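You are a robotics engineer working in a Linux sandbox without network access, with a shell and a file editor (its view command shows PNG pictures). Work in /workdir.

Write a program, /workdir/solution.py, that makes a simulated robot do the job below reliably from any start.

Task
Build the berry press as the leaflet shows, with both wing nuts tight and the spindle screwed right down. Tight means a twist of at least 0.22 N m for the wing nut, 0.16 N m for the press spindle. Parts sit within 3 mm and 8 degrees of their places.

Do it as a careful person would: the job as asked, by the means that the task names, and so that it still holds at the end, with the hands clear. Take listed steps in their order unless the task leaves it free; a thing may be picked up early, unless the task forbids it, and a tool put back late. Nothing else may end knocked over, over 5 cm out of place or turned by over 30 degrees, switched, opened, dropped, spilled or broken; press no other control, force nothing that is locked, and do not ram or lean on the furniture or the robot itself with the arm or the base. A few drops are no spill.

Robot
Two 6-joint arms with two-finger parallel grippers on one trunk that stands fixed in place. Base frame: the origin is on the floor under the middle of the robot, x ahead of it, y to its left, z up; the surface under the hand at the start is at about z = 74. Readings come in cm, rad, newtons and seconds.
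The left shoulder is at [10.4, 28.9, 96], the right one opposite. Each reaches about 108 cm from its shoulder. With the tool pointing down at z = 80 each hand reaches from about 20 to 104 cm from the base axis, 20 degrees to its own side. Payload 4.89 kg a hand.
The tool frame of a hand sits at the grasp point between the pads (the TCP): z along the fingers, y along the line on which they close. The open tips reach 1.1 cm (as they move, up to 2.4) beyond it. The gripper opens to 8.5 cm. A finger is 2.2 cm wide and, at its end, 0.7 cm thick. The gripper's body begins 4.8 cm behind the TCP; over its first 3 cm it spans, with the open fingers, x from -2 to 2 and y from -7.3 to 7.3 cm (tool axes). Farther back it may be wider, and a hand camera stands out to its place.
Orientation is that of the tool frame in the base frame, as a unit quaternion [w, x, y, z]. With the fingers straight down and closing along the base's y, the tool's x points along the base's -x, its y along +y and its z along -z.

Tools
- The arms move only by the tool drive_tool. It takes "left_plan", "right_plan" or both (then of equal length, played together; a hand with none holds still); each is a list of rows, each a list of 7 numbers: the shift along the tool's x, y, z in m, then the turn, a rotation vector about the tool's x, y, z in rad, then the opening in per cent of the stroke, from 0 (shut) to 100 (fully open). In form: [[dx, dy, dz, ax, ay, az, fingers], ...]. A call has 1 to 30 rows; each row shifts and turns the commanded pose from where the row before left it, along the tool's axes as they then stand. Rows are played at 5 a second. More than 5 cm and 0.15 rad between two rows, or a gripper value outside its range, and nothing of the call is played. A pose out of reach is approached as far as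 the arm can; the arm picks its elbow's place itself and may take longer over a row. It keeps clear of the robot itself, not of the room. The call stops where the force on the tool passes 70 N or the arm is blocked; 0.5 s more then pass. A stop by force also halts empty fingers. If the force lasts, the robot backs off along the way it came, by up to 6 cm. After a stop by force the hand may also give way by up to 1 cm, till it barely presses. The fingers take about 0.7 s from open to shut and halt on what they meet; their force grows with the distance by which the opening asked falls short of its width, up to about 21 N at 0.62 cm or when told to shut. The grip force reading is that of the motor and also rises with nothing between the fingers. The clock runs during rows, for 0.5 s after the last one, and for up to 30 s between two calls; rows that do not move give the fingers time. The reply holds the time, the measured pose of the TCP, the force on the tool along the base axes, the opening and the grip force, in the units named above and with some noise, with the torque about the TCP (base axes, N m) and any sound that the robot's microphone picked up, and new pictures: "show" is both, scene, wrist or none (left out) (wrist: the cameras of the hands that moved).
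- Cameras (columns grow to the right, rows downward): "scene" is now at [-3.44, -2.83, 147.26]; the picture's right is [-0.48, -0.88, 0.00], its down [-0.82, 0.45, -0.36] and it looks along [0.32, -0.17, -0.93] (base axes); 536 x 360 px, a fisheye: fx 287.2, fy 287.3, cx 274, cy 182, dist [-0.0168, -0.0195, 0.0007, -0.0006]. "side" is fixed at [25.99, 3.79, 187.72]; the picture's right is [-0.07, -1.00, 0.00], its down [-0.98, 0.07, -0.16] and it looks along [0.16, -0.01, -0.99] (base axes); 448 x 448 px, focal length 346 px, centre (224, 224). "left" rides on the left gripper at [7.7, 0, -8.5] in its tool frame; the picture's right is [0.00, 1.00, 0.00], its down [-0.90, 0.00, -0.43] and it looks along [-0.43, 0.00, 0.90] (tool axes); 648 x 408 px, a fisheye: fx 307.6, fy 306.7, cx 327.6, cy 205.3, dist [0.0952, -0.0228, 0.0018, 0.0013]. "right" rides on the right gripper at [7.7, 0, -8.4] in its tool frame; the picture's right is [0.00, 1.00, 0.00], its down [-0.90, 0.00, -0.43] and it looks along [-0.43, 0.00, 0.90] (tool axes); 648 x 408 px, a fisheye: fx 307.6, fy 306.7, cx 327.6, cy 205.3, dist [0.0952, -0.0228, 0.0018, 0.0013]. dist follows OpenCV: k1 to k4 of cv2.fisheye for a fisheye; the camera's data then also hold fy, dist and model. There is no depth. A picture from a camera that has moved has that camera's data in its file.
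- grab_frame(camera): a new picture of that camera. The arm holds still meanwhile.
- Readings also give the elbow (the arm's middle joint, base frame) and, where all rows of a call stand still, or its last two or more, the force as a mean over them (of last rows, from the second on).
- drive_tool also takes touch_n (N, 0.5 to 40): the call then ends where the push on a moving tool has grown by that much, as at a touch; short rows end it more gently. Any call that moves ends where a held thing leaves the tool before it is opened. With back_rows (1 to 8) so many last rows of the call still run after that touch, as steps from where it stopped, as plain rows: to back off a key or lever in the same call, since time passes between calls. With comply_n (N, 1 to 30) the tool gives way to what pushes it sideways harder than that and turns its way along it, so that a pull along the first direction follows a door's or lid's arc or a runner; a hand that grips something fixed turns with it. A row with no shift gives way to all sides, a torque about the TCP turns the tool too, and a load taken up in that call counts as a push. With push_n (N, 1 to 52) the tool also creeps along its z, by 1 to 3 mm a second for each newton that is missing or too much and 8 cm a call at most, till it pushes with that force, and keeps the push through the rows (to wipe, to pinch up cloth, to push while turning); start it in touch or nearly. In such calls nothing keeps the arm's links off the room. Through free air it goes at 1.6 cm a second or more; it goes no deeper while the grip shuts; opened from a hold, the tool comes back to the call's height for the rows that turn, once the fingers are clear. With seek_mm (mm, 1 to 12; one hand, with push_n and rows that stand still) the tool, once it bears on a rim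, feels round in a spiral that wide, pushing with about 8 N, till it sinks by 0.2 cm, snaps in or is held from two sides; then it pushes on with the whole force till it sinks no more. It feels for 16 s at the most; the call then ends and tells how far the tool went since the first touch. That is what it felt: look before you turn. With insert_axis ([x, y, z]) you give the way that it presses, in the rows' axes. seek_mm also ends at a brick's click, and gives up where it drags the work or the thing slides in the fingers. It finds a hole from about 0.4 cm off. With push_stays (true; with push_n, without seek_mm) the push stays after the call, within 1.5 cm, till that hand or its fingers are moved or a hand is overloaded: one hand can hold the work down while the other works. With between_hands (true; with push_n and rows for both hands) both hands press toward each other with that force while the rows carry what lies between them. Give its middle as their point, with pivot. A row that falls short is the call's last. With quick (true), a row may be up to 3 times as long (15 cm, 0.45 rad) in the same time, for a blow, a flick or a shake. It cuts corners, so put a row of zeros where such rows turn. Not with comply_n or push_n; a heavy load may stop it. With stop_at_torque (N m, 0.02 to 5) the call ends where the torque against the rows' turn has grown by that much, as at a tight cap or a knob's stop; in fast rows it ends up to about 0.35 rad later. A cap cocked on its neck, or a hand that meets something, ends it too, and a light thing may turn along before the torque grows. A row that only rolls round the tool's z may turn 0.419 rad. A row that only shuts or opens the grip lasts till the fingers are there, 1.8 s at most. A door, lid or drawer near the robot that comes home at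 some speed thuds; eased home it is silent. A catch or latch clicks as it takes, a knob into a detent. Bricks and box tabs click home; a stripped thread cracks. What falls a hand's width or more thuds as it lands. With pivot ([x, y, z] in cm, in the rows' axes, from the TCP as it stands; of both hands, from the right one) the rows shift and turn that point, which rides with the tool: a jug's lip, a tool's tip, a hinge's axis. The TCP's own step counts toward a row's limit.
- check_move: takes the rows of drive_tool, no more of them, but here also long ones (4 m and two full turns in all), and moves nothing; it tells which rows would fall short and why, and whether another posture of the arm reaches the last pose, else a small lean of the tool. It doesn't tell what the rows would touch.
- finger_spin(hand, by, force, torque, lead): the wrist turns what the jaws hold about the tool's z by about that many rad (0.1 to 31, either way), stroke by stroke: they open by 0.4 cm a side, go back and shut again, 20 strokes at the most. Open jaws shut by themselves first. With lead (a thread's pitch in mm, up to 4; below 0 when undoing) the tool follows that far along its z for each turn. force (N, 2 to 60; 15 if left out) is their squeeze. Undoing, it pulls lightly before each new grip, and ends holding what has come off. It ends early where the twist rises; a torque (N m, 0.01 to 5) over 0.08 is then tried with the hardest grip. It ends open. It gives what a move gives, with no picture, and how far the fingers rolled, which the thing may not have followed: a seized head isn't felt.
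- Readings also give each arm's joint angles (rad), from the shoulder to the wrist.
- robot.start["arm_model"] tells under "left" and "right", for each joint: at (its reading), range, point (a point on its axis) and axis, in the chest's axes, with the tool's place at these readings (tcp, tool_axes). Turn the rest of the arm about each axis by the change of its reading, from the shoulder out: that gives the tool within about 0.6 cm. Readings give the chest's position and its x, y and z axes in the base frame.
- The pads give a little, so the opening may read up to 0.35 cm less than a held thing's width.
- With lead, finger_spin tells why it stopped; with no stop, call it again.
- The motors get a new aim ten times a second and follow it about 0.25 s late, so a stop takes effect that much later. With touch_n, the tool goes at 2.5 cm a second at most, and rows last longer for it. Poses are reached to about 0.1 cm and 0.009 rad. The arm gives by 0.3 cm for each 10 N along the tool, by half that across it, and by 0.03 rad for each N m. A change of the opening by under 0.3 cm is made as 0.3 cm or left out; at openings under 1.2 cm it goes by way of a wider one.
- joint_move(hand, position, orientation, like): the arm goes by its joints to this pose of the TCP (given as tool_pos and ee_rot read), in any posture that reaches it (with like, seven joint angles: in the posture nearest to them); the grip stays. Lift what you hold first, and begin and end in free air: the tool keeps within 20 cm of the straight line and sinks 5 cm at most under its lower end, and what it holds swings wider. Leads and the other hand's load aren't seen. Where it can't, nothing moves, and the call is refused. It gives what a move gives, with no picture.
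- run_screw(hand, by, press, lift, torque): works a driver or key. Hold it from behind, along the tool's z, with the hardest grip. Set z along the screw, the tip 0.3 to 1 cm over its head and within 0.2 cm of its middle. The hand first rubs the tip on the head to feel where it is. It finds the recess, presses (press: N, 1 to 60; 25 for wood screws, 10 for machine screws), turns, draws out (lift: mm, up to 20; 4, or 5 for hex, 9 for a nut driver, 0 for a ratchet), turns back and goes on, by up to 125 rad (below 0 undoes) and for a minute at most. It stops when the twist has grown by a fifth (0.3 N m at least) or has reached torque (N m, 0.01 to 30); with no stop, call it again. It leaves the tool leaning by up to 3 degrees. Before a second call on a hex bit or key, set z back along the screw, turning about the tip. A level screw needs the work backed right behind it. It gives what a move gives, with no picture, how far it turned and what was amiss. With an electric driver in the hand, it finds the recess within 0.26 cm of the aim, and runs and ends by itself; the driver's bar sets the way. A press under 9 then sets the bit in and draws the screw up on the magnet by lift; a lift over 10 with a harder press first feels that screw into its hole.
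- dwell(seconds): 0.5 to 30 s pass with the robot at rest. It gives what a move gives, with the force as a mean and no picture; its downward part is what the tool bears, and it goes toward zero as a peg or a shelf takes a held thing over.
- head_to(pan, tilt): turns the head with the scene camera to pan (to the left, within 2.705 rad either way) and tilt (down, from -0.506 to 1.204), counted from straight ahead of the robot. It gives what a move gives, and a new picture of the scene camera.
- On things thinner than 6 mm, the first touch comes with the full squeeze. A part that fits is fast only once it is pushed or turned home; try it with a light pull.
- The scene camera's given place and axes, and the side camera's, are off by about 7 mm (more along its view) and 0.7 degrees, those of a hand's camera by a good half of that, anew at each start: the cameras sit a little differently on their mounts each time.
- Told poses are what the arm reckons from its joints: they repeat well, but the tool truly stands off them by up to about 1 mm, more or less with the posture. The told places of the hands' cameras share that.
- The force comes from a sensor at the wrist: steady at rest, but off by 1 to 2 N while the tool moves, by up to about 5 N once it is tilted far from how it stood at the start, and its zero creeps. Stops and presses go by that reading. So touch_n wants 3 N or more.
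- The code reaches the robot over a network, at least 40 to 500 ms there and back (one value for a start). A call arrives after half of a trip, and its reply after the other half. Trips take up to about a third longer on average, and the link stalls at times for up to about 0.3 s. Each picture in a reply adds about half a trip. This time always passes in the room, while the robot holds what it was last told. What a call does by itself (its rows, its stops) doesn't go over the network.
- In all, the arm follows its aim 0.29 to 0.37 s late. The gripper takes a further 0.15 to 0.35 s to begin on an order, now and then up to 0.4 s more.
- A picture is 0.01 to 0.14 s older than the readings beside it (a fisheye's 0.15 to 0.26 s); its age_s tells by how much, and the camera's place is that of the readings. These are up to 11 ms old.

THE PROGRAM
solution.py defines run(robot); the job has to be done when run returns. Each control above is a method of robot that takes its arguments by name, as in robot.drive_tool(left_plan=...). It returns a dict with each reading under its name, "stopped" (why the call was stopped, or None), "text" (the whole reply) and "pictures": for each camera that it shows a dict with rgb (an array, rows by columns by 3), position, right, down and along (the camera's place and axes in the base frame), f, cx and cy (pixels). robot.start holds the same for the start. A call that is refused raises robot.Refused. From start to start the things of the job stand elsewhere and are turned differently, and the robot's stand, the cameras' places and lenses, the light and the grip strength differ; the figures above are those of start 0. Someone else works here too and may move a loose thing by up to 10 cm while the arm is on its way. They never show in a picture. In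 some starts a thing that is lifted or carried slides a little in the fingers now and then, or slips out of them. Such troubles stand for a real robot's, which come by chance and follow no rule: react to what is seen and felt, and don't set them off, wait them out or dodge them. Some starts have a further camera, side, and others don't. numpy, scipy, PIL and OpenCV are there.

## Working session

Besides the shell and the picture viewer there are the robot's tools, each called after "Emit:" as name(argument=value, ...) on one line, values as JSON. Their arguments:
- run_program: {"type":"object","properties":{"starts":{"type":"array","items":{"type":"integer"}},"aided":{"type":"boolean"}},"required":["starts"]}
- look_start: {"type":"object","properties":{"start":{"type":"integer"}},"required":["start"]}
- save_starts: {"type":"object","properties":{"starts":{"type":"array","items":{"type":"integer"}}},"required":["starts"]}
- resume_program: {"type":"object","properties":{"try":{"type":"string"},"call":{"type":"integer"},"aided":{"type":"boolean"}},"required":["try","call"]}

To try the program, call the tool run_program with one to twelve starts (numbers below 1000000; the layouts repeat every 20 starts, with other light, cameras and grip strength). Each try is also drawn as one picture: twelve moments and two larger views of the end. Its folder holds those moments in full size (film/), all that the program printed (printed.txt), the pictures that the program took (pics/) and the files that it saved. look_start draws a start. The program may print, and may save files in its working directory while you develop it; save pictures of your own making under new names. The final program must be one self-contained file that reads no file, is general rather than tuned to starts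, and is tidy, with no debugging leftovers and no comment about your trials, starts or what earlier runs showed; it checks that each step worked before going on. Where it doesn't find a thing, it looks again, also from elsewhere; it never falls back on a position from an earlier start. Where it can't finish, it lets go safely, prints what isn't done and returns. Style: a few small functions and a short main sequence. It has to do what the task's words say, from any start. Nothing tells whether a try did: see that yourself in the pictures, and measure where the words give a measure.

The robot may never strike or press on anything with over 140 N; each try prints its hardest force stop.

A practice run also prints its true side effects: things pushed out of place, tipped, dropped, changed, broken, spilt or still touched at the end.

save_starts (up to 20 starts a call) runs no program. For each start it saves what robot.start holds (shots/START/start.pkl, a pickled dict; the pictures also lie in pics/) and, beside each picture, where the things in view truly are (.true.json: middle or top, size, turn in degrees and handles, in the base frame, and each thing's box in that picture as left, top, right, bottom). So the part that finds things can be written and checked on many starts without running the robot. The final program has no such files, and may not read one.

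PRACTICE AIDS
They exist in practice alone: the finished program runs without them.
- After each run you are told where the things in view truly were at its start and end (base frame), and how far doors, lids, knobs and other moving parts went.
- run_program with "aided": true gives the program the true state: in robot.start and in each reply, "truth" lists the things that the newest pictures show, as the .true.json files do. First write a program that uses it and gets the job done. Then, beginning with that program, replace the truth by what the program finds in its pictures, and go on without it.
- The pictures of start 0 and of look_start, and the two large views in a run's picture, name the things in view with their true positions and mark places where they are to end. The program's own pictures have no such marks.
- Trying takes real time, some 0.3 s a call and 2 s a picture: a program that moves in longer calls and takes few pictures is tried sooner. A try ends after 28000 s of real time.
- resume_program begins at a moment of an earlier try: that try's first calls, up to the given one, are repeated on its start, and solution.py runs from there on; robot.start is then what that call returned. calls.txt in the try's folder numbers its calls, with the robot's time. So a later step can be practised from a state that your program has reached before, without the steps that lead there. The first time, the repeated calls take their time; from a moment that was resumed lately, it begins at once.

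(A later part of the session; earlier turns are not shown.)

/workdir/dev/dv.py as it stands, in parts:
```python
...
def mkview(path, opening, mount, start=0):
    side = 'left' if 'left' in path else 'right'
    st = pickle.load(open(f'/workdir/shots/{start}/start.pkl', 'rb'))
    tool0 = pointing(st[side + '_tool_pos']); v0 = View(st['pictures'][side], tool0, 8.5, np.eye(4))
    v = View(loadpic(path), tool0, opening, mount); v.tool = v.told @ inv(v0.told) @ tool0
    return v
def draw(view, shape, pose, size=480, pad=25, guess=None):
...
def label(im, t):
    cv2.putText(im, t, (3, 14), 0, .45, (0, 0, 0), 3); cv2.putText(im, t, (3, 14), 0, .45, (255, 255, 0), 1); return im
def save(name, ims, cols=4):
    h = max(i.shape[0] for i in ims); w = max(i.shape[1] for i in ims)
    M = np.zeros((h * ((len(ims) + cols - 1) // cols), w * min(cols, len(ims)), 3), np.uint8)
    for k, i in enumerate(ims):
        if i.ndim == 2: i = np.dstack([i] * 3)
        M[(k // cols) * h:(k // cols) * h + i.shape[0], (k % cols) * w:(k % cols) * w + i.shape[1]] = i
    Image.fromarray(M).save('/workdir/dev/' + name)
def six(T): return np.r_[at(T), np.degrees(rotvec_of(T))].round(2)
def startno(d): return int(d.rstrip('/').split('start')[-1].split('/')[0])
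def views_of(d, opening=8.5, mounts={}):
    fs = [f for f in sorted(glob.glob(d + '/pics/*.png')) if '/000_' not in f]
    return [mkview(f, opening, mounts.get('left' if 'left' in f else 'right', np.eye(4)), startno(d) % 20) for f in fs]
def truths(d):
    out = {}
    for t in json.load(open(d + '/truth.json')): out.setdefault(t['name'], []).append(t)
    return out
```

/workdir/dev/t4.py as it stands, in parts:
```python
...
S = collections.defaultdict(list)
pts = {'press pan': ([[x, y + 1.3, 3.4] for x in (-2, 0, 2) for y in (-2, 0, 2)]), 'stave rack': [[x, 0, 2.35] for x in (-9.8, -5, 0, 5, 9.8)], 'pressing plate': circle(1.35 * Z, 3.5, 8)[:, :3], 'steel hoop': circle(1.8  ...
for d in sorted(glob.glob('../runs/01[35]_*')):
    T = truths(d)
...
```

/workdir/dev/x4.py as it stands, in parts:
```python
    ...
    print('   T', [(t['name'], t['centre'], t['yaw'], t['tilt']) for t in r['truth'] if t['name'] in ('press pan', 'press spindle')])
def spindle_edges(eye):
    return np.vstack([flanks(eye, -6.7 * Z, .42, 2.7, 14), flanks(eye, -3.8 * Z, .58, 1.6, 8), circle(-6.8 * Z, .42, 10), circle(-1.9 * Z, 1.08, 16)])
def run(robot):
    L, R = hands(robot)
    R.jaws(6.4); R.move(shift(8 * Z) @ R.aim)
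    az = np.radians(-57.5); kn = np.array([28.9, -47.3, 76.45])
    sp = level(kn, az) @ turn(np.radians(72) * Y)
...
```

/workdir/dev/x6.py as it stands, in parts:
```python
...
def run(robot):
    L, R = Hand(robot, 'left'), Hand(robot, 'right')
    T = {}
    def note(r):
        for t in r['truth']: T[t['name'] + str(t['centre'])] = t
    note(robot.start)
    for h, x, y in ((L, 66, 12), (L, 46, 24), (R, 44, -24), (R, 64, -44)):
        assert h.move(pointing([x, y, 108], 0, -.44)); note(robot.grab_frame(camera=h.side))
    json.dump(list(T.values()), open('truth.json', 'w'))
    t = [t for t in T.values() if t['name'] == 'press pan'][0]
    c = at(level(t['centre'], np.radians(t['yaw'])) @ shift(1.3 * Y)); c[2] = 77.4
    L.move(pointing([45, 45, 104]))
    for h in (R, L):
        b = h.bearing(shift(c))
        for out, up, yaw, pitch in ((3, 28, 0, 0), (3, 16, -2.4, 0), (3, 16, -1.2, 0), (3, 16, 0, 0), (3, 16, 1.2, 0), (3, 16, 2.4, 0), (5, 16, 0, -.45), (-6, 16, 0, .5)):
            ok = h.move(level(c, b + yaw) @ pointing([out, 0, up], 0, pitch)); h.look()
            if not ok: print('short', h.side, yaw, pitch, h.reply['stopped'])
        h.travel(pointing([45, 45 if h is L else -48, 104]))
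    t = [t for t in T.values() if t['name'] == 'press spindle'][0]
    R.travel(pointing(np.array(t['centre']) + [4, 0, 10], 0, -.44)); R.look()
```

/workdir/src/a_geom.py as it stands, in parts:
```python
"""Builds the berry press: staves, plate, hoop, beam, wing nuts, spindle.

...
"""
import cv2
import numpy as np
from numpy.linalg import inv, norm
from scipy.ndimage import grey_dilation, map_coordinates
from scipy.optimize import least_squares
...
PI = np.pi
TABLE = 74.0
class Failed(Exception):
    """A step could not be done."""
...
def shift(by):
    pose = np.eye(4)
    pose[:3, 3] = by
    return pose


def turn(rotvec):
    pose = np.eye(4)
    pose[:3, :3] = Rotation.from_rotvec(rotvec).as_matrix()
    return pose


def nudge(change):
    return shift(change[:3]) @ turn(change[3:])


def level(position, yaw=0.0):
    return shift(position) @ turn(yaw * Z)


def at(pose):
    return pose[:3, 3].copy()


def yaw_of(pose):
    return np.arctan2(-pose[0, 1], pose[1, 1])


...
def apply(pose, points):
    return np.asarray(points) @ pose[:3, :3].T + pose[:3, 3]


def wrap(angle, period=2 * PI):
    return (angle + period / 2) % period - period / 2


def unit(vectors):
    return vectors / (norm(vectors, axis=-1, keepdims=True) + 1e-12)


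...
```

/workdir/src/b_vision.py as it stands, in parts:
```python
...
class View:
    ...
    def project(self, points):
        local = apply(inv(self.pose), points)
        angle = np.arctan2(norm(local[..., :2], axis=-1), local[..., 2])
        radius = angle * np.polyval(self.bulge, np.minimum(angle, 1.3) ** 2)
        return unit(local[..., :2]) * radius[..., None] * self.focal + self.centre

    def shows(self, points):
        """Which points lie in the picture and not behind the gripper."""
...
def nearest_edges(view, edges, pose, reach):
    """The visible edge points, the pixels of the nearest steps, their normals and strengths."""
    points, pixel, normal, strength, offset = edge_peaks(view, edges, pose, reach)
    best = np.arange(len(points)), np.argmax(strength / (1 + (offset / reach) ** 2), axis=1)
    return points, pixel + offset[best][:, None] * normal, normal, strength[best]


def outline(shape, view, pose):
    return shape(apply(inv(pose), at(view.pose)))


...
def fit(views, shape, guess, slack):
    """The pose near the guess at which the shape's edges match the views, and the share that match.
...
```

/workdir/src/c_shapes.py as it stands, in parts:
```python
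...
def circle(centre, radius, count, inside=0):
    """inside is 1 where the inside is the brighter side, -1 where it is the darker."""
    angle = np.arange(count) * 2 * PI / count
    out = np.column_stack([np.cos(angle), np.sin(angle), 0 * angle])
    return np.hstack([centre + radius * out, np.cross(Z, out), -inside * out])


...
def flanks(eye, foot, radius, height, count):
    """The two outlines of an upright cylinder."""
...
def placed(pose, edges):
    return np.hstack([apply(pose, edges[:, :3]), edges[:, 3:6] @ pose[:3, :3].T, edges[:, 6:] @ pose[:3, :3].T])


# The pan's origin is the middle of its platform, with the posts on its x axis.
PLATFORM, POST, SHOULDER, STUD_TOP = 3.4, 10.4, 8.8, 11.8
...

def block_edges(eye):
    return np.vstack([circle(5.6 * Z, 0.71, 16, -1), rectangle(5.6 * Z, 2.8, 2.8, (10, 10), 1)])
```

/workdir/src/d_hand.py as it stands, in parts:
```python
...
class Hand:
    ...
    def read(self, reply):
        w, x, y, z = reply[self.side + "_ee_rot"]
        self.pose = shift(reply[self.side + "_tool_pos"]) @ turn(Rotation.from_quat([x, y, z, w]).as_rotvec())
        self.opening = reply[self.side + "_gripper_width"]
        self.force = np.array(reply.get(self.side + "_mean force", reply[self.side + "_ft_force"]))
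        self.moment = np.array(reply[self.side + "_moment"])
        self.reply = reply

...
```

```bash
cd /workdir && python3 - <<'EOF'
s=open('src/c_shapes.py').read()
s=s.replace('''# The pan's origin is''','''def lying(shape, pose):
    """The shape as it is when its own frame has that pose."""
    return lambda eye: placed(pose, shape(apply(inv(pose), eye)))


def turned(eye, sections):
    """The visible edges of a stack of cylinders, each given by its foot, its top and its radius."""
    edges = np.vstack([edge for foot, top, radius in sections for edge in (
        flanks(eye, foot * Z, radius, top - foot, int(5 * (top - foot))),
        circle(foot * Z, radius, int(16 * radius)), circle(top * Z, radius, int(16 * radius)))])
    rays = edges[:, None, :3] + unit(eye - edges[:, None, :3]) * np.arange(0.2, 10, 0.2)[:, None]
    out, up = norm(rays[..., :2], axis=-1), rays[..., 2]
    hidden = np.any([(foot < up) & (up < top) & (out < radius - 0.02) for foot, top, radius in sections], (0, 2))
    return edges[~hidden]


# The pan's origin is''')
s=s.replace('''def block_edges''','''def spindle_edges(eye):
    """The spindle's origin is the middle of its knob."""
    return turned(eye, [(-6.8, -3.9, 0.42), (-3.9, -1.9, 0.56), (-1.9, -0.9, 1.08), (-0.9, 0.9, 2.07)])


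def block_edges''')
open('src/c_shapes.py','w').write(s)
EOF
git mv 2>/dev/null; mv src/d_hand.py src/e_hand.py; cat > src/d_find.py <<'EOF'


# ---------------------------------------------------------------- finding things on the table

CELL = 0.25
GRID = np.stack(np.meshgrid(np.arange(14, 90, CELL), np.arange(-68, 68, CELL), TABLE, indexing="ij"), -1)[:, :, 0]

# How a thing looks from above: its edges, and a blot of one colour at some height over the table,
# which looks the same again after a turn by the period.
Looks = namedtuple("Looks", "edges colour height period blot")


def disc(x, y, radius, hole=-1.0):
    return (hole < np.hypot(x, y)) & (np.hypot(x, y) < radius)


def box(x, y, half_x, half_y):
    return (abs(x) < half_x) & (abs(y) < half_y)


SPINDLE_AT_REST = shift(2.42 * Z) @ turn(1.26 * Y)
PAN = Looks(pan_edges, "blue", 2.7, PI, lambda x, y: disc(x, y, 8.5) | box(x, y, 11.8, 1.5))
RACK = Looks(rack_edges, "wood", 2.4, PI, lambda x, y: box(x, y, 10.4, 4.4))
PLATE = Looks(plate_edges, "pale", 1.3, 0.1, lambda x, y: disc(x, y, 4.4, 1.8))
HOOP = Looks(hoop_edges, "pale", 1.8, 0.1, lambda x, y: disc(x, y, 6.4, 4.9))
BEAM = Looks(beam_edges, "wood", 1.7, PI, lambda x, y: box(x, y, 12, 1.5))
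NUT = Looks(nut_edges, "brass", 1.3, PI, lambda x, y: disc(x, y, 0.95) | box(x, y, 2.2, 0.3))
SPINDLE = Looks(lying(spindle_edges, SPINDLE_AT_REST), "red", 2.4, 2 * PI,
                lambda x, y: box(x, y, 1.2, 2.3) | box(x + 1.2, y, 0.9, 1.1))
BLOCK = Looks(block_edges, "pale", 5.6, PI / 2, lambda x, y: box(x, y, 2.8, 2.8) & ~disc(x, y, 0.7))


def top_view(views, height):
    """The colours at that height as seen from above, as multiples of the table's colour."""
    points, total, weights = GRID + height * Z, 1e-30, 1e-30
    for view in views:
        seen = view.shows(points)
        rgb = cv2.remap(view.rgb, view.project(points).astype(np.float32), None, cv2.INTER_LINEAR) + 8.0
        weight = (seen * unit(at(view.pose) - points)[..., 2] ** 60)[..., None]
        total, weights = total + weight * rgb / np.median(rgb[seen], axis=0), weights + weight
    return total / weights


def colours(rgb):
    red, yellow = np.log(rgb[..., 0] / rgb[..., 1]), np.log(rgb[..., 1] / rgb[..., 2])
    raw = {"blue": -red - yellow - 0.2, "wood": red + yellow - 0.15, "pale": (rgb.max(-1) - 1.4) / 2,
           "brass": 1.3 * yellow - 0.12, "red": red - 2 * np.maximum(yellow - 0.1, 0) - 0.15}
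    return {name: np.clip(4 * value, 0, 1).astype(np.float32) for name, value in raw.items()}


def blots(views, looks):
    """The poses on the table at which the thing's blot shows with bare table round it, and how well."""
    tints = colours(top_view(views, looks.height))
    covered = np.max(list(tints.values()), axis=0)
    yaws, scores = np.arange(0, looks.period, PI / 24), []
    x, y = np.mgrid[-14:14.1:CELL, -14:14.1:CELL]
    for yaw in yaws:
        inside = looks.blot(x * np.cos(yaw) + y * np.sin(yaw), y * np.cos(yaw) - x * np.sin(yaw))
        around = binary_dilation(inside, iterations=5) & ~binary_dilation(inside)
        scores.append(cv2.filter2D(tints[looks.colour], -1, inside / inside.sum())
                      - cv2.filter2D(covered, -1, around / around.sum()))
    best, yaw = np.max(scores, axis=0), yaws[np.argmax(scores, axis=0)]
    peaks = zip(*np.nonzero((best == grey_dilation(best, 21)) & (best > 0.15)))
    return [(level(GRID[peak], yaw[peak]), best[peak]) for peak in sorted(peaks, key=lambda peak: -best[peak])[:5]]
EOF
sed -i 's/^import cv2/from collections import namedtuple\n\nimport cv2/; s/import grey_dilation/import binary_dilation, grey_dilation/' src/a_geom.py
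cat > dev/t5.py <<'EOF'
from dv import *
K = {'press pan': PAN._replace(edges=lying(pan_edges, shift(3.4 * Z))), 'stave rack': RACK, 'pressing plate': PLATE, 'steel hoop': HOOP, 'press beam': BEAM, 'wing nut': NUT, 'press spindle': SPINDLE, 'spindle block': BLOCK}
def job(d):
    T = truths(d); V = views_of(d)[:2 if '013' in d else 4]; out = d[-2:]
    for n, k in K.items():
        C = [at(level(t['centre'], np.radians(t['yaw'])) @ shift(1.3 * Y * (n == 'press pan')))[:2] for t in T.get(n, [])]
        good, bad = [], (0, 0)
        for pose, s in blots(V, k):
            P = apply(pose, k.edges(50 * Z)[:, :3])
            v = max(V, key=lambda v: v.shows(P).mean() * unit(at(v.pose) - at(pose))[2] ** 3)
            p, q = fit([v], k.edges, pose, [.5, .5, .3, 0, 0, .12])
            if C and min(norm(at(p)[:2] - c) for c in C) < (4 if n == 'press spindle' else 1.2): good.append((s, q))
            elif s * q > bad[0] * bad[1]: bad = (s, q)
        out += ' |' + n.split()[-1][:3] + ' ' + ' '.join('%2d/%2d' % (100 * s, 99 * q) for s, q in good) + ' (%2d/%2d)' % (100 * bad[0], 99 * bad[1])
    return out
from multiprocessing import Pool
t = time.time()
for o in Pool(2).map(job, sorted(glob.glob('../runs/01[35]_*'))): print(o)
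print(time.time() - t)
EOF
cd dev; OMP_NUM_THREADS=1 python3 t5.py
```

```text
20 |pan 64/75 ( 0/ 0) |rac 77/92 (27/43) |pla 87/90 (38/23) |hoo 96/99 (30/24) |bea 50/97 (49/52) |nut 95/93 90/95 (58/25) |spi 84/52 ( 0/ 0) |blo 95/99 (59/38)
21 |pan 75/68 ( 0/ 0) |rac 40/92 (41/25) |pla 87/85 (40/26) |hoo 95/99 (18/15) |bea 66/88 (25/46) |nut 87/67 87/95 (56/41) |spi 34/50 ( 0/ 0) |blo  (52/88)
22 |pan 72/70 ( 0/ 0) |rac  (75/79) |pla 81/91 (41/21) |hoo 95/99 (22/22) |bea 74/95 (47/20) |nut 92/89 84/81 (73/35) |spi 80/46 ( 0/ 0) |blo 85/90 (47/42)
23 |pan 78/85 ( 0/ 0) |rac 80/71 (32/37) |pla 91/90 (49/18) |hoo 93/99 (22/13) |bea 78/81 (47/46) |nut 92/85 80/89 (47/31) |spi 38/49 ( 0/ 0) |blo 76/99 (63/60)
24 |pan  (57/16) |rac  (52/73) |pla 84/90 (44/19) |hoo 93/99 (19/16) |bea 72/87 (41/34) |nut 90/71 78/89 (77/33) |spi  (81/28) |blo 67/97 (50/33)
25 |pan 70/69 ( 0/ 0) |rac 63/95 (39/40) |pla 88/89 (47/22) |hoo 93/97 (21/15) |bea 73/93 (31/42) |nut 90/89 88/89 (53/37) |spi 48/40 ( 0/ 0) |blo  (74/99)
26 |pan  (52/15) |rac 47/71 (38/52) |pla 79/90 (39/35) |hoo 99/99 (25/13) |bea 70/87 (44/37) |nut 90/81 86/81 (55/35) |spi 85/54 ( 0/ 0) |blo  (57/44)
27 |pan 69/71 ( 0/ 0) |rac 63/68 (25/39) |pla 89/91 (47/18) |hoo 97/99 (21/13) |bea 68/93 (35/28) |nut 92/95 86/95 (46/35) |spi 85/55 ( 0/ 0) |blo  (76/99)
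28 |pan 55/61 ( 0/ 0) |rac 83/94 (38/37) |pla 84/90 (48/21) |hoo 98/99 (16/18) |bea 63/89 (48/30) |nut 88/83 87/73 (65/43) |spi 74/44 ( 0/ 0) |blo  (65/99)
29 |pan 75/78 ( 0/ 0) |rac 64/74 (33/40) |pla 92/91 (43/18) |hoo 93/99 (16/13) |bea 79/96 (40/41) |nut 93/95 87/79 (34/49) |spi 34/50 ( 0/ 0) |blo  (58/45)
30 |pan 69/88 ( 0/ 0) |rac 54/90 (34/33) |pla 92/88 (39/17) |hoo 88/90 (16/22) |bea 76/88 (36/51) |nut 91/93 90/83 (61/40) |spi 88/57 ( 0/ 0) |blo 94/99 (54/53)
31 |pan 82/90 ( 0/ 0) |rac 58/57 (27/39) |pla 93/89 (38/23) |hoo 98/99 (18/20) |bea 74/95 (45/23) |nut 93/95 86/83 (47/41) |spi 89/52 ( 0/ 0) |blo 55/93 (61/53)
32 |pan 89/83 ( 0/ 0) |rac  (46/68) |pla 94/91 (40/19) |hoo 97/92 (18/18) |bea 87/89 (42/40) |nut 90/77 68/77 (71/31) |spi 88/53 ( 0/ 0) |blo 80/93 (53/51)
33 |pan 80/88 ( 0/ 0) |rac 68/68 (33/41) |pla 92/90 (33/21) |hoo 94/99 (23/22) |bea 77/92 (27/51) |nut 93/95 88/93 (47/29) |spi 61/46 ( 0/ 0) |blo 76/99 (49/35)
34 |pan 64/73 ( 0/ 0) |rac 59/66 (35/25) |pla 87/84 (44/23) |hoo 96/97 (15/16) |bea 77/88 (38/30) |nut 89/89 77/85 (70/39) |spi 87/62 ( 0/ 0) |blo  (65/84)
35 |pan 77/82 ( 0/ 0) |rac 43/78 (33/21) |pla 88/91 (36/21) |hoo 91/99 (19/18) |bea 80/93 (31/29) |nut 89/85 85/85 (58/31) |spi 87/43 ( 0/ 0) |blo  (57/53)
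36 |pan 76/80 ( 0/ 0) |rac 61/63 (35/36) |pla 87/90 (42/15) |hoo 99/99 (18/13) |bea 84/85 (45/34) |nut 86/65 76/59 (82/27) |spi 86/51 ( 0/ 0) |blo 87/83 (76/42)
37 |pan 58/74 ( 0/ 0) |rac 73/90 (16/78) |pla 80/86 (44/19) |hoo 99/98 (18/13) |bea 78/91 (39/35) |nut 88/55 82/75 (56/23) |spi 90/48 ( 0/ 0) |blo  (54/99)
38 |pan 78/87 ( 0/ 0) |rac 58/94 (34/40) |pla 90/92 (37/26) |hoo 92/99 (20/21) |bea 75/92 (33/36) |nut 91/91 88/67 (56/62) |spi 82/30 ( 0/ 0) |blo 92/97 (43/38)
39 |pan 68/83 ( 0/ 0) |rac 53/69 (22/31) |pla 88/88 (43/14) |hoo 91/95 (27/16) |bea 83/90 (42/28) |nut 87/91 82/93 (41/37) |spi 84/50 ( 0/ 0) |blo 91/95 (55/39)
41 |pan 72/80 ( 0/ 0) |rac 70/67 (15/61) |pla 91/93 (39/23) |hoo 98/99 (17/16) |bea 79/97 (39/37) |nut 90/93 89/89 (60/27) |spi 54/51 ( 0/ 0) |blo  (54/97)
49 |pan 75/64 ( 0/ 0) |rac 76/99 (33/26) |pla 95/91 (34/22) |hoo 94/96 (15/21) |bea 86/95 (45/30) |nut 91/85 86/93 (36/61) |spi 86/56 ( 0/ 0) |blo 86/81 (59/44)
75.05852913856506
```

```bash
cd /workdir && cat > dev/t6.py <<'EOF'
from dv import *
ims = []
for d in sorted(glob.glob('../runs/015_*'))[::1][:12:2] + ['../runs/015_start33']:
    v = mkview(sorted(glob.glob(d + '/pics/*.png'))[-1], 8.5, np.eye(4), startno(d) % 20)
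    p0, s = blots([v], SPINDLE)[0]; p, q = fit([v], SPINDLE.edges, p0, [.4, .4, .3, 0, 0, .15])
    ims.append(label(draw(v, SPINDLE.edges, p, 330, 10), '%s %.2f %.2f %s' % (d[-2:], s, q, six(inv(p0) @ p)[[0, 1, 2, 5]])))
M = nudge(np.array([-0.2937, -0.0989, 0.6695, -0.004138, 0.007962, -0.005179]))
for n, o in ((257, 6.4), (260, 6.4), (264, 6.4)):
    v = mkview(f'../runs/011_start0/pics/{n}_right.png', o, M); p0 = level([28.7, -47.3, 74], -1)
    p, q = fit([v], SPINDLE.edges, p0, [.4, .4, .1, 0, 0, .15]); ims.append(label(draw(v, SPINDLE.edges, p, 330, 10), '%.2f %s' % (q, six(inv(p0) @ p)[[0, 1, 2, 5]])))
held = inv(v.tool) @ p @ SPINDLE_AT_REST
for n in (268, 270, 273):
    v = mkview(f'../runs/011_start0/pics/{n}_right.png', 4.72, M); p0 = v.tool @ held
    p, q = fit([v], spindle_edges, p0, [.2, .05, .2, .01, .1, 0]); ims.append(label(draw(v, spindle_edges, p, 330, 10), '%.2f %s' % (q, six(inv(p0) @ p)[[0, 1, 2, 4]]))); print(apply(p, -2.95 * Z), apply(p, -6.8 * Z), p[:3, 2], apply(p0, -2.95 * Z))
for n in (277, 286):
    v = mkview(f'../runs/011_start0/pics/{n}_right.png', 6.6, M); p0 = level([46.7, -.82, 91.85], .3)
    p, q = fit([v], spindle_edges, p0, [.1, .1, .5, 0, 0, 0]); ims.append(label(draw(v, spindle_edges, p, 330, 10), '%.2f %s' % (q, six(inv(p0) @ p)[[0, 1, 2, 4]])))
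save('a.png', ims, 5)
EOF
cd dev; python3 t6.py
```

```text
[ 27.147 -44.991  78.31 ] [ 25.111 -41.93   77.167] [ 0.529 -0.795  0.297] [ 27.293 -44.969  78.307]
[46.741 -0.786 94.194] [46.628 -0.871 90.346] [0.029 0.022 0.999] [46.777 -0.732 94.247]
[46.706 -0.807 92.594] [46.593 -0.888 88.746] [0.029 0.021 0.999] [46.799 -0.736 92.639]
```

View /workdir/dev/a.png

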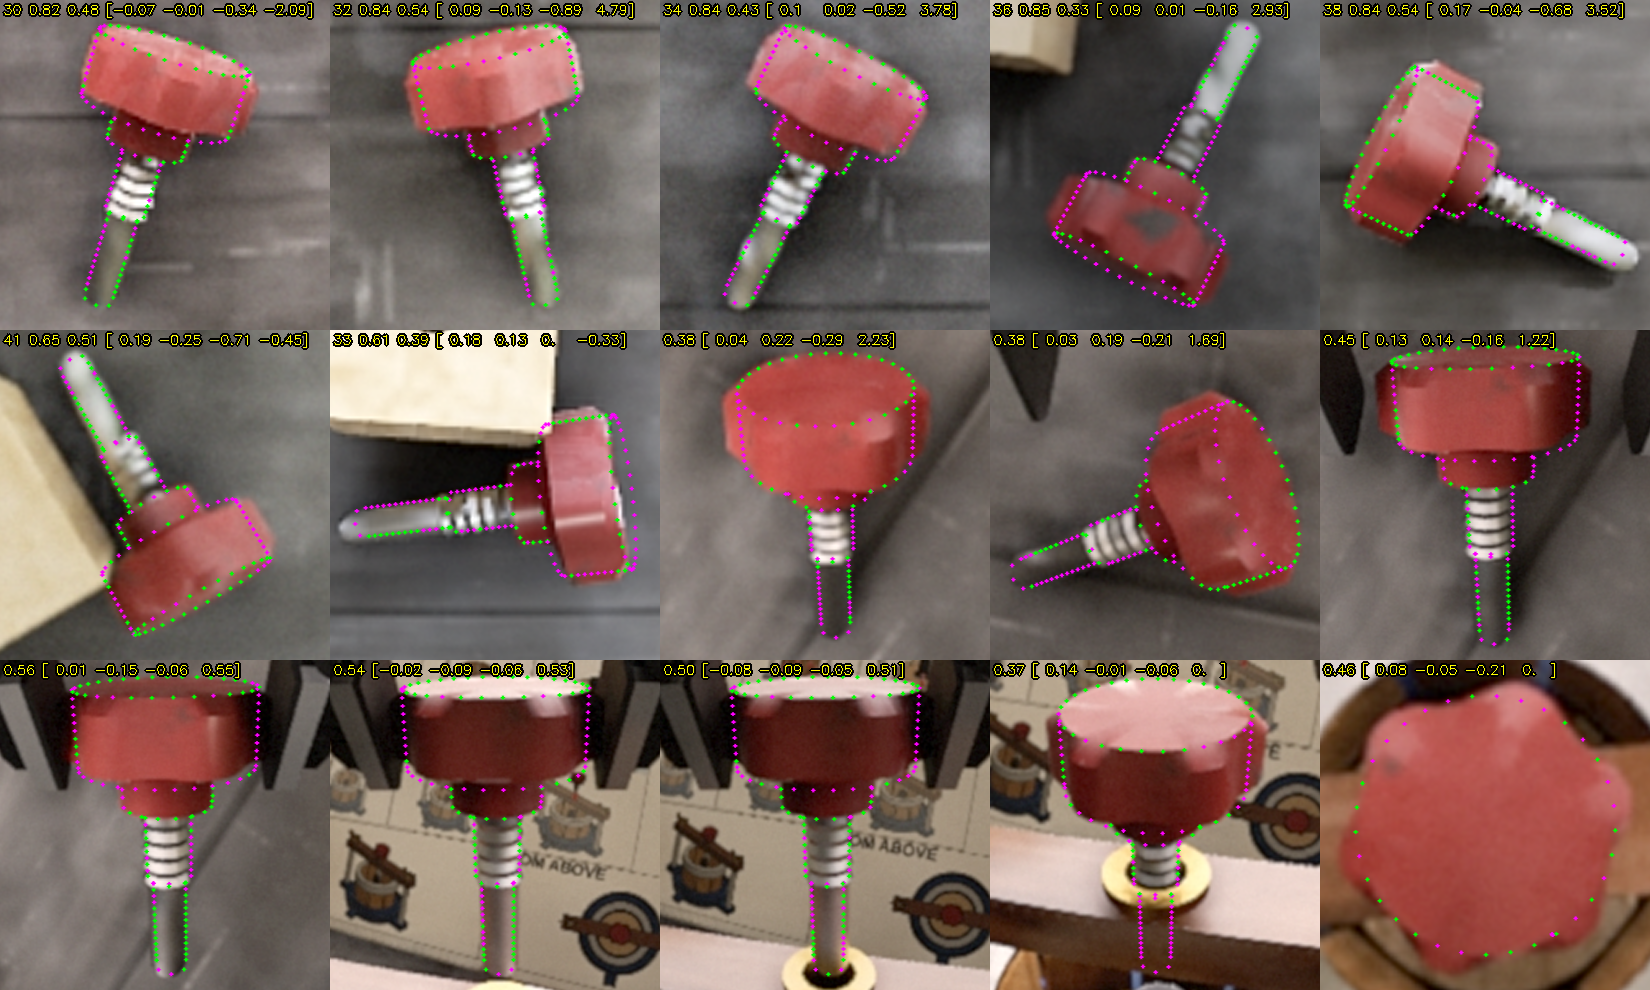

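```bash
cd /workdir && python3 - <<'EOF'
s=open('src/c_shapes.py').read()
s=s.replace('''    return turned(eye, [(-6.8, -3.9, 0.42), (-3.9, -1.9, 0.56), (-1.9, -0.9, 1.08), (-0.9, 0.9, 2.07)])''','''    edges = turned(eye, [(-6.75, -3.9, 0.42), (-3.9, -1.87, 0.54), (-1.87, -0.8, 1.03), (-0.8, 0.9, 2.03)])
    return edges[(abs(edges[:, 2]) > 0.79)]''')
open('src/c_shapes.py','w').write(s)
s=open('src/d_find.py').read()
s=s.replace('PAN = Looks(pan_edges,','PAN = Looks(lying(pan_edges, shift(PLATFORM * Z)),')
s+='''

def sightings(views, looks):
    """The poses on the table at which both the thing's blot and its edges show, the best first."""
    found = []
    for pose, score in blots(views, looks):
        view = max(views, key=lambda view: unit(at(view.pose) - at(pose))[2] ** 3
                   * view.shows(apply(pose, outline(looks.edges, view, pose)[:, :3])).mean())
        pose, match = fit([view], looks.edges, pose, [0.5, 0.5, 0.1, 0, 0, 0.12])
        found.append((score * match, pose))
    return [pose for merit, pose in sorted(found, key=lambda item: -item[0]) if merit > 0.14]


def solve_mount(views, pan):
    """The camera's mount and the pan's pose with which the pan's slots match in all the views."""
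    poses = [fit([view], pan_edges, pan, [0.6, 0.6, 0.6, 0.01, 0.01, 0.05])[0] for view in views]
    state = np.r_[np.zeros(6), at(pan), yaw_of(pan)]

    def gaps(state):
        for view in views:
            view.pose = view.told @ nudge(state[:6])
        pose = level(state[6:9], state[9])
        return np.hstack([np.sum(normal * (view.project(apply(pose, points)) - found), 1)[strength > 0.3]
                          for view, (points, found, normal, strength) in zip(views, seen)])

    for _ in range(3):
        seen = [nearest_edges(view, outline(slot_edges, view, pose), pose, 2) for view, pose in zip(views, poses)]
        state = least_squares(gaps, state, loss="cauchy", f_scale=0.4, x_scale="jac").x
        poses = [level(state[6:9], state[9])] * len(views)
    print(np.sum(abs(gaps(state)) < 0.7), np.median(abs(gaps(state))).round(2), end=' ')
    if np.sum(abs(gaps(state)) < 0.7) < 60 * len(views):
        raise Failed("the pan's slots don't match from all sides")
    return nudge(state[:6]), poses[0]
'''
open('src/d_find.py','w').write(s)
EOF
cat > dev/t7.py <<'EOF'
from dv import *
import io, contextlib
def job(d):
    f = io.StringIO()
    with contextlib.redirect_stdout(f):
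        T = truths(d); V = views_of(d); n = 2 if '013' in d else 4; t = T['press pan'][0]
        tp = level([*t['centre'][:2], 77.4], np.radians(t['yaw'])) @ shift(1.3 * Y)
        pan = sightings(V[:n + (n == 2)], PAN)[0] @ shift(3.4 * Z); print(d[-2:], end=' ')
        for k in (0, 8):
            t0 = time.process_time(); m, p = solve_mount(V[n + k:n + k + 8], pan)
            print((at(p) - at(tp)).round(2), np.degrees(wrap(yaw_of(p) - yaw_of(tp), PI)).round(1), at(m).round(1), '%.0fs' % (time.process_time() - t0), end=' | ')
    return f.getvalue()
from multiprocessing import Pool
for o in Pool(2).map(job, sorted(glob.glob('../runs/01[35]_*'))): print(o)
EOF
cd dev; OMP_NUM_THREADS=1 python3 t7.py
```

```text
20 1275 0.11 [ 0.09 -0.11  0.  ] -0.7 [ 0.4 -0.1 -0.5] 1s | 1269 0.11 [ 0.01 -0.05 -0.05] -0.3 [ 0.2 -0.7 -0.2] 1s | 
21 1274 0.13 [-0.04 -0.06 -0.01] -0.2 [-0.1  0.3  0.4] 1s | 1273 0.11 [-0.08 -0.03 -0.08] -0.1 [-0.5  0.1  1. ] 1s | 
22 1228 0.17 [0.05 0.05 0.08] 0.4 [ 0.5  0.6 -0.5] 1s | 1267 0.14 [ 0.01 -0.04  0.02] 0.5 [-0.5  0.2 -0.4] 1s | 
23 1271 0.1 [0.06 0.04 0.04] 0.7 [-0.4  0.  -1. ] 1s | 1219 0.14 [0.06 0.01 0.03] 0.4 [ 0.1 -0.1 -1.6] 1s | 
24 1271 0.14 [0.02 0.04 0.07] 0.0 [-0.   0.5  0.1] 1s | 1257 0.12 [-0.02  0.04  0.03] 0.3 [ 0.1  0.1 -0.6] 1s | 
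25 1257 0.13 [-0.07 -0.07 -0.02] 0.2 [-0.4 -0.  -0.5] 1s | 1274 0.09 [-0.14 -0.07 -0.04] 0.5 [ 0.2  0.1 -0.8] 1s | 
26 1273 0.13 [-0.04 -0.05 -0.06] 0.3 [ 0.3 -0.1  0.3] 1s | 1266 0.12 [ 0.11  0.02 -0.12] -0.0 [ 0.3 -0.6 -0.3] 1s | 
27 1268 0.13 [-0.04 -0.03 -0.05] 0.2 [-0.1  0.3  0.6] 1s | 1267 0.12 [ 0.03 -0.03  0.03] 0.2 [-0.2  0.1 -0.4] 1s | 
28 1245 0.17 [-0.07 -0.05  0.05] 89.8 [ 0.2 -0.   0. ] 1s | 1233 0.19 [-0.05  0.05  0.11] 89.9 [-0.2 -0.2 -0.9] 1s | 
29 1279 0.11 [0.05 0.01 0.01] -0.6 [-0.5 -0.1  0.9] 1s | 1276 0.12 [-0.    0.01 -0.05] -0.5 [ 0.  -0.2  0.6] 1s | 
30 1270 0.12 [-0.02 -0.03  0.06] -0.4 [ 0.1  0.  -0.2] 1s | 1213 0.17 [-0.02 -0.05  0.02] -0.4 [-0.2 -0.1  0.2] 1s | 
31 1262 0.14 [-0.03 -0.03  0.03] -0.7 [-0.3 -0.3 -0.6] 1s | 1274 0.12 [-0.01 -0.08 -0.02] -0.6 [ 0.1 -0.1 -0.1] 1s | 
32 1270 0.11 [-0.06  0.03 -0.12] -0.2 [ 0.2  0.3 -0.6] 1s | 1272 0.1 [-0.03  0.03 -0.05] -0.4 [-0.6 -0.2 -0.8] 1s | 
33 1273 0.13 [ 0.03 -0.04  0.02] -0.2 [0.2 0.3 0. ] 1s | 1260 0.13 [-0.   -0.03  0.03] -0.1 [ 0.4  0.  -0.2] 1s | 
34 1271 0.1 [ 0.07 -0.06  0.02] -90.0 [ 0.2  0.1 -0.3] 1s | 1275 0.09 [-0.05 -0.05 -0.02] -89.9 [-0.1 -0.2  0. ] 1s | 
35 1258 0.14 [0.03 0.01 0.04] -0.2 [ 0.   0.6 -1. ] 1s | 1179 0.12 [ 0.03  0.04 -0.01] -0.1 [ 0.1 -0.1 -0.9] 1s | 
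36 1267 0.13 [ 0.1  -0.01 -0.01] -0.3 [ 0.  -0.   0.1] 1s | 1272 0.13 [ 0.07 -0.05 -0.02] 0.1 [ 0.1  0.  -0. ] 1s | 
37 1250 0.17 [-0.03 -0.05 -0.1 ] 0.2 [0.3 0.6 0.5] 1s | 1258 0.13 [ 0.02 -0.03  0.03] 0.3 [-0.3  0.1 -1.1] 1s | 
38 1275 0.11 [-0.02  0.08  0.03] 0.0 [-0.  -0.   0.5] 1s | 1275 0.12 [-0.04 -0.06  0.01] -0.3 [-0.3 -0.1 -0.4] 1s | 
39 1270 0.12 [-0.02  0.04  0.  ] 0.5 [ 0.2  0.1 -0.3] 1s | 1271 0.09 [-0.    0.06  0.  ] 0.4 [-0.2 -0.1  0. ] 1s | 
41 1272 0.1 [-0.03 -0.01 -0.07] -0.1 [-0.1  0.4 -0.3] 1s | 1275 0.11 [-0.09  0.02 -0.03] -0.1 [-0.   0.6  0. ] 1s | 
49 1248 0.16 [-0.06  0.08 -0.1 ] -89.8 [ 0.1 -0.4 -0.5] 1s | 1242 0.17 [0.03 0.01 0.02] 90.0 [-0.4  0.1 -0.6] 1s | 
```

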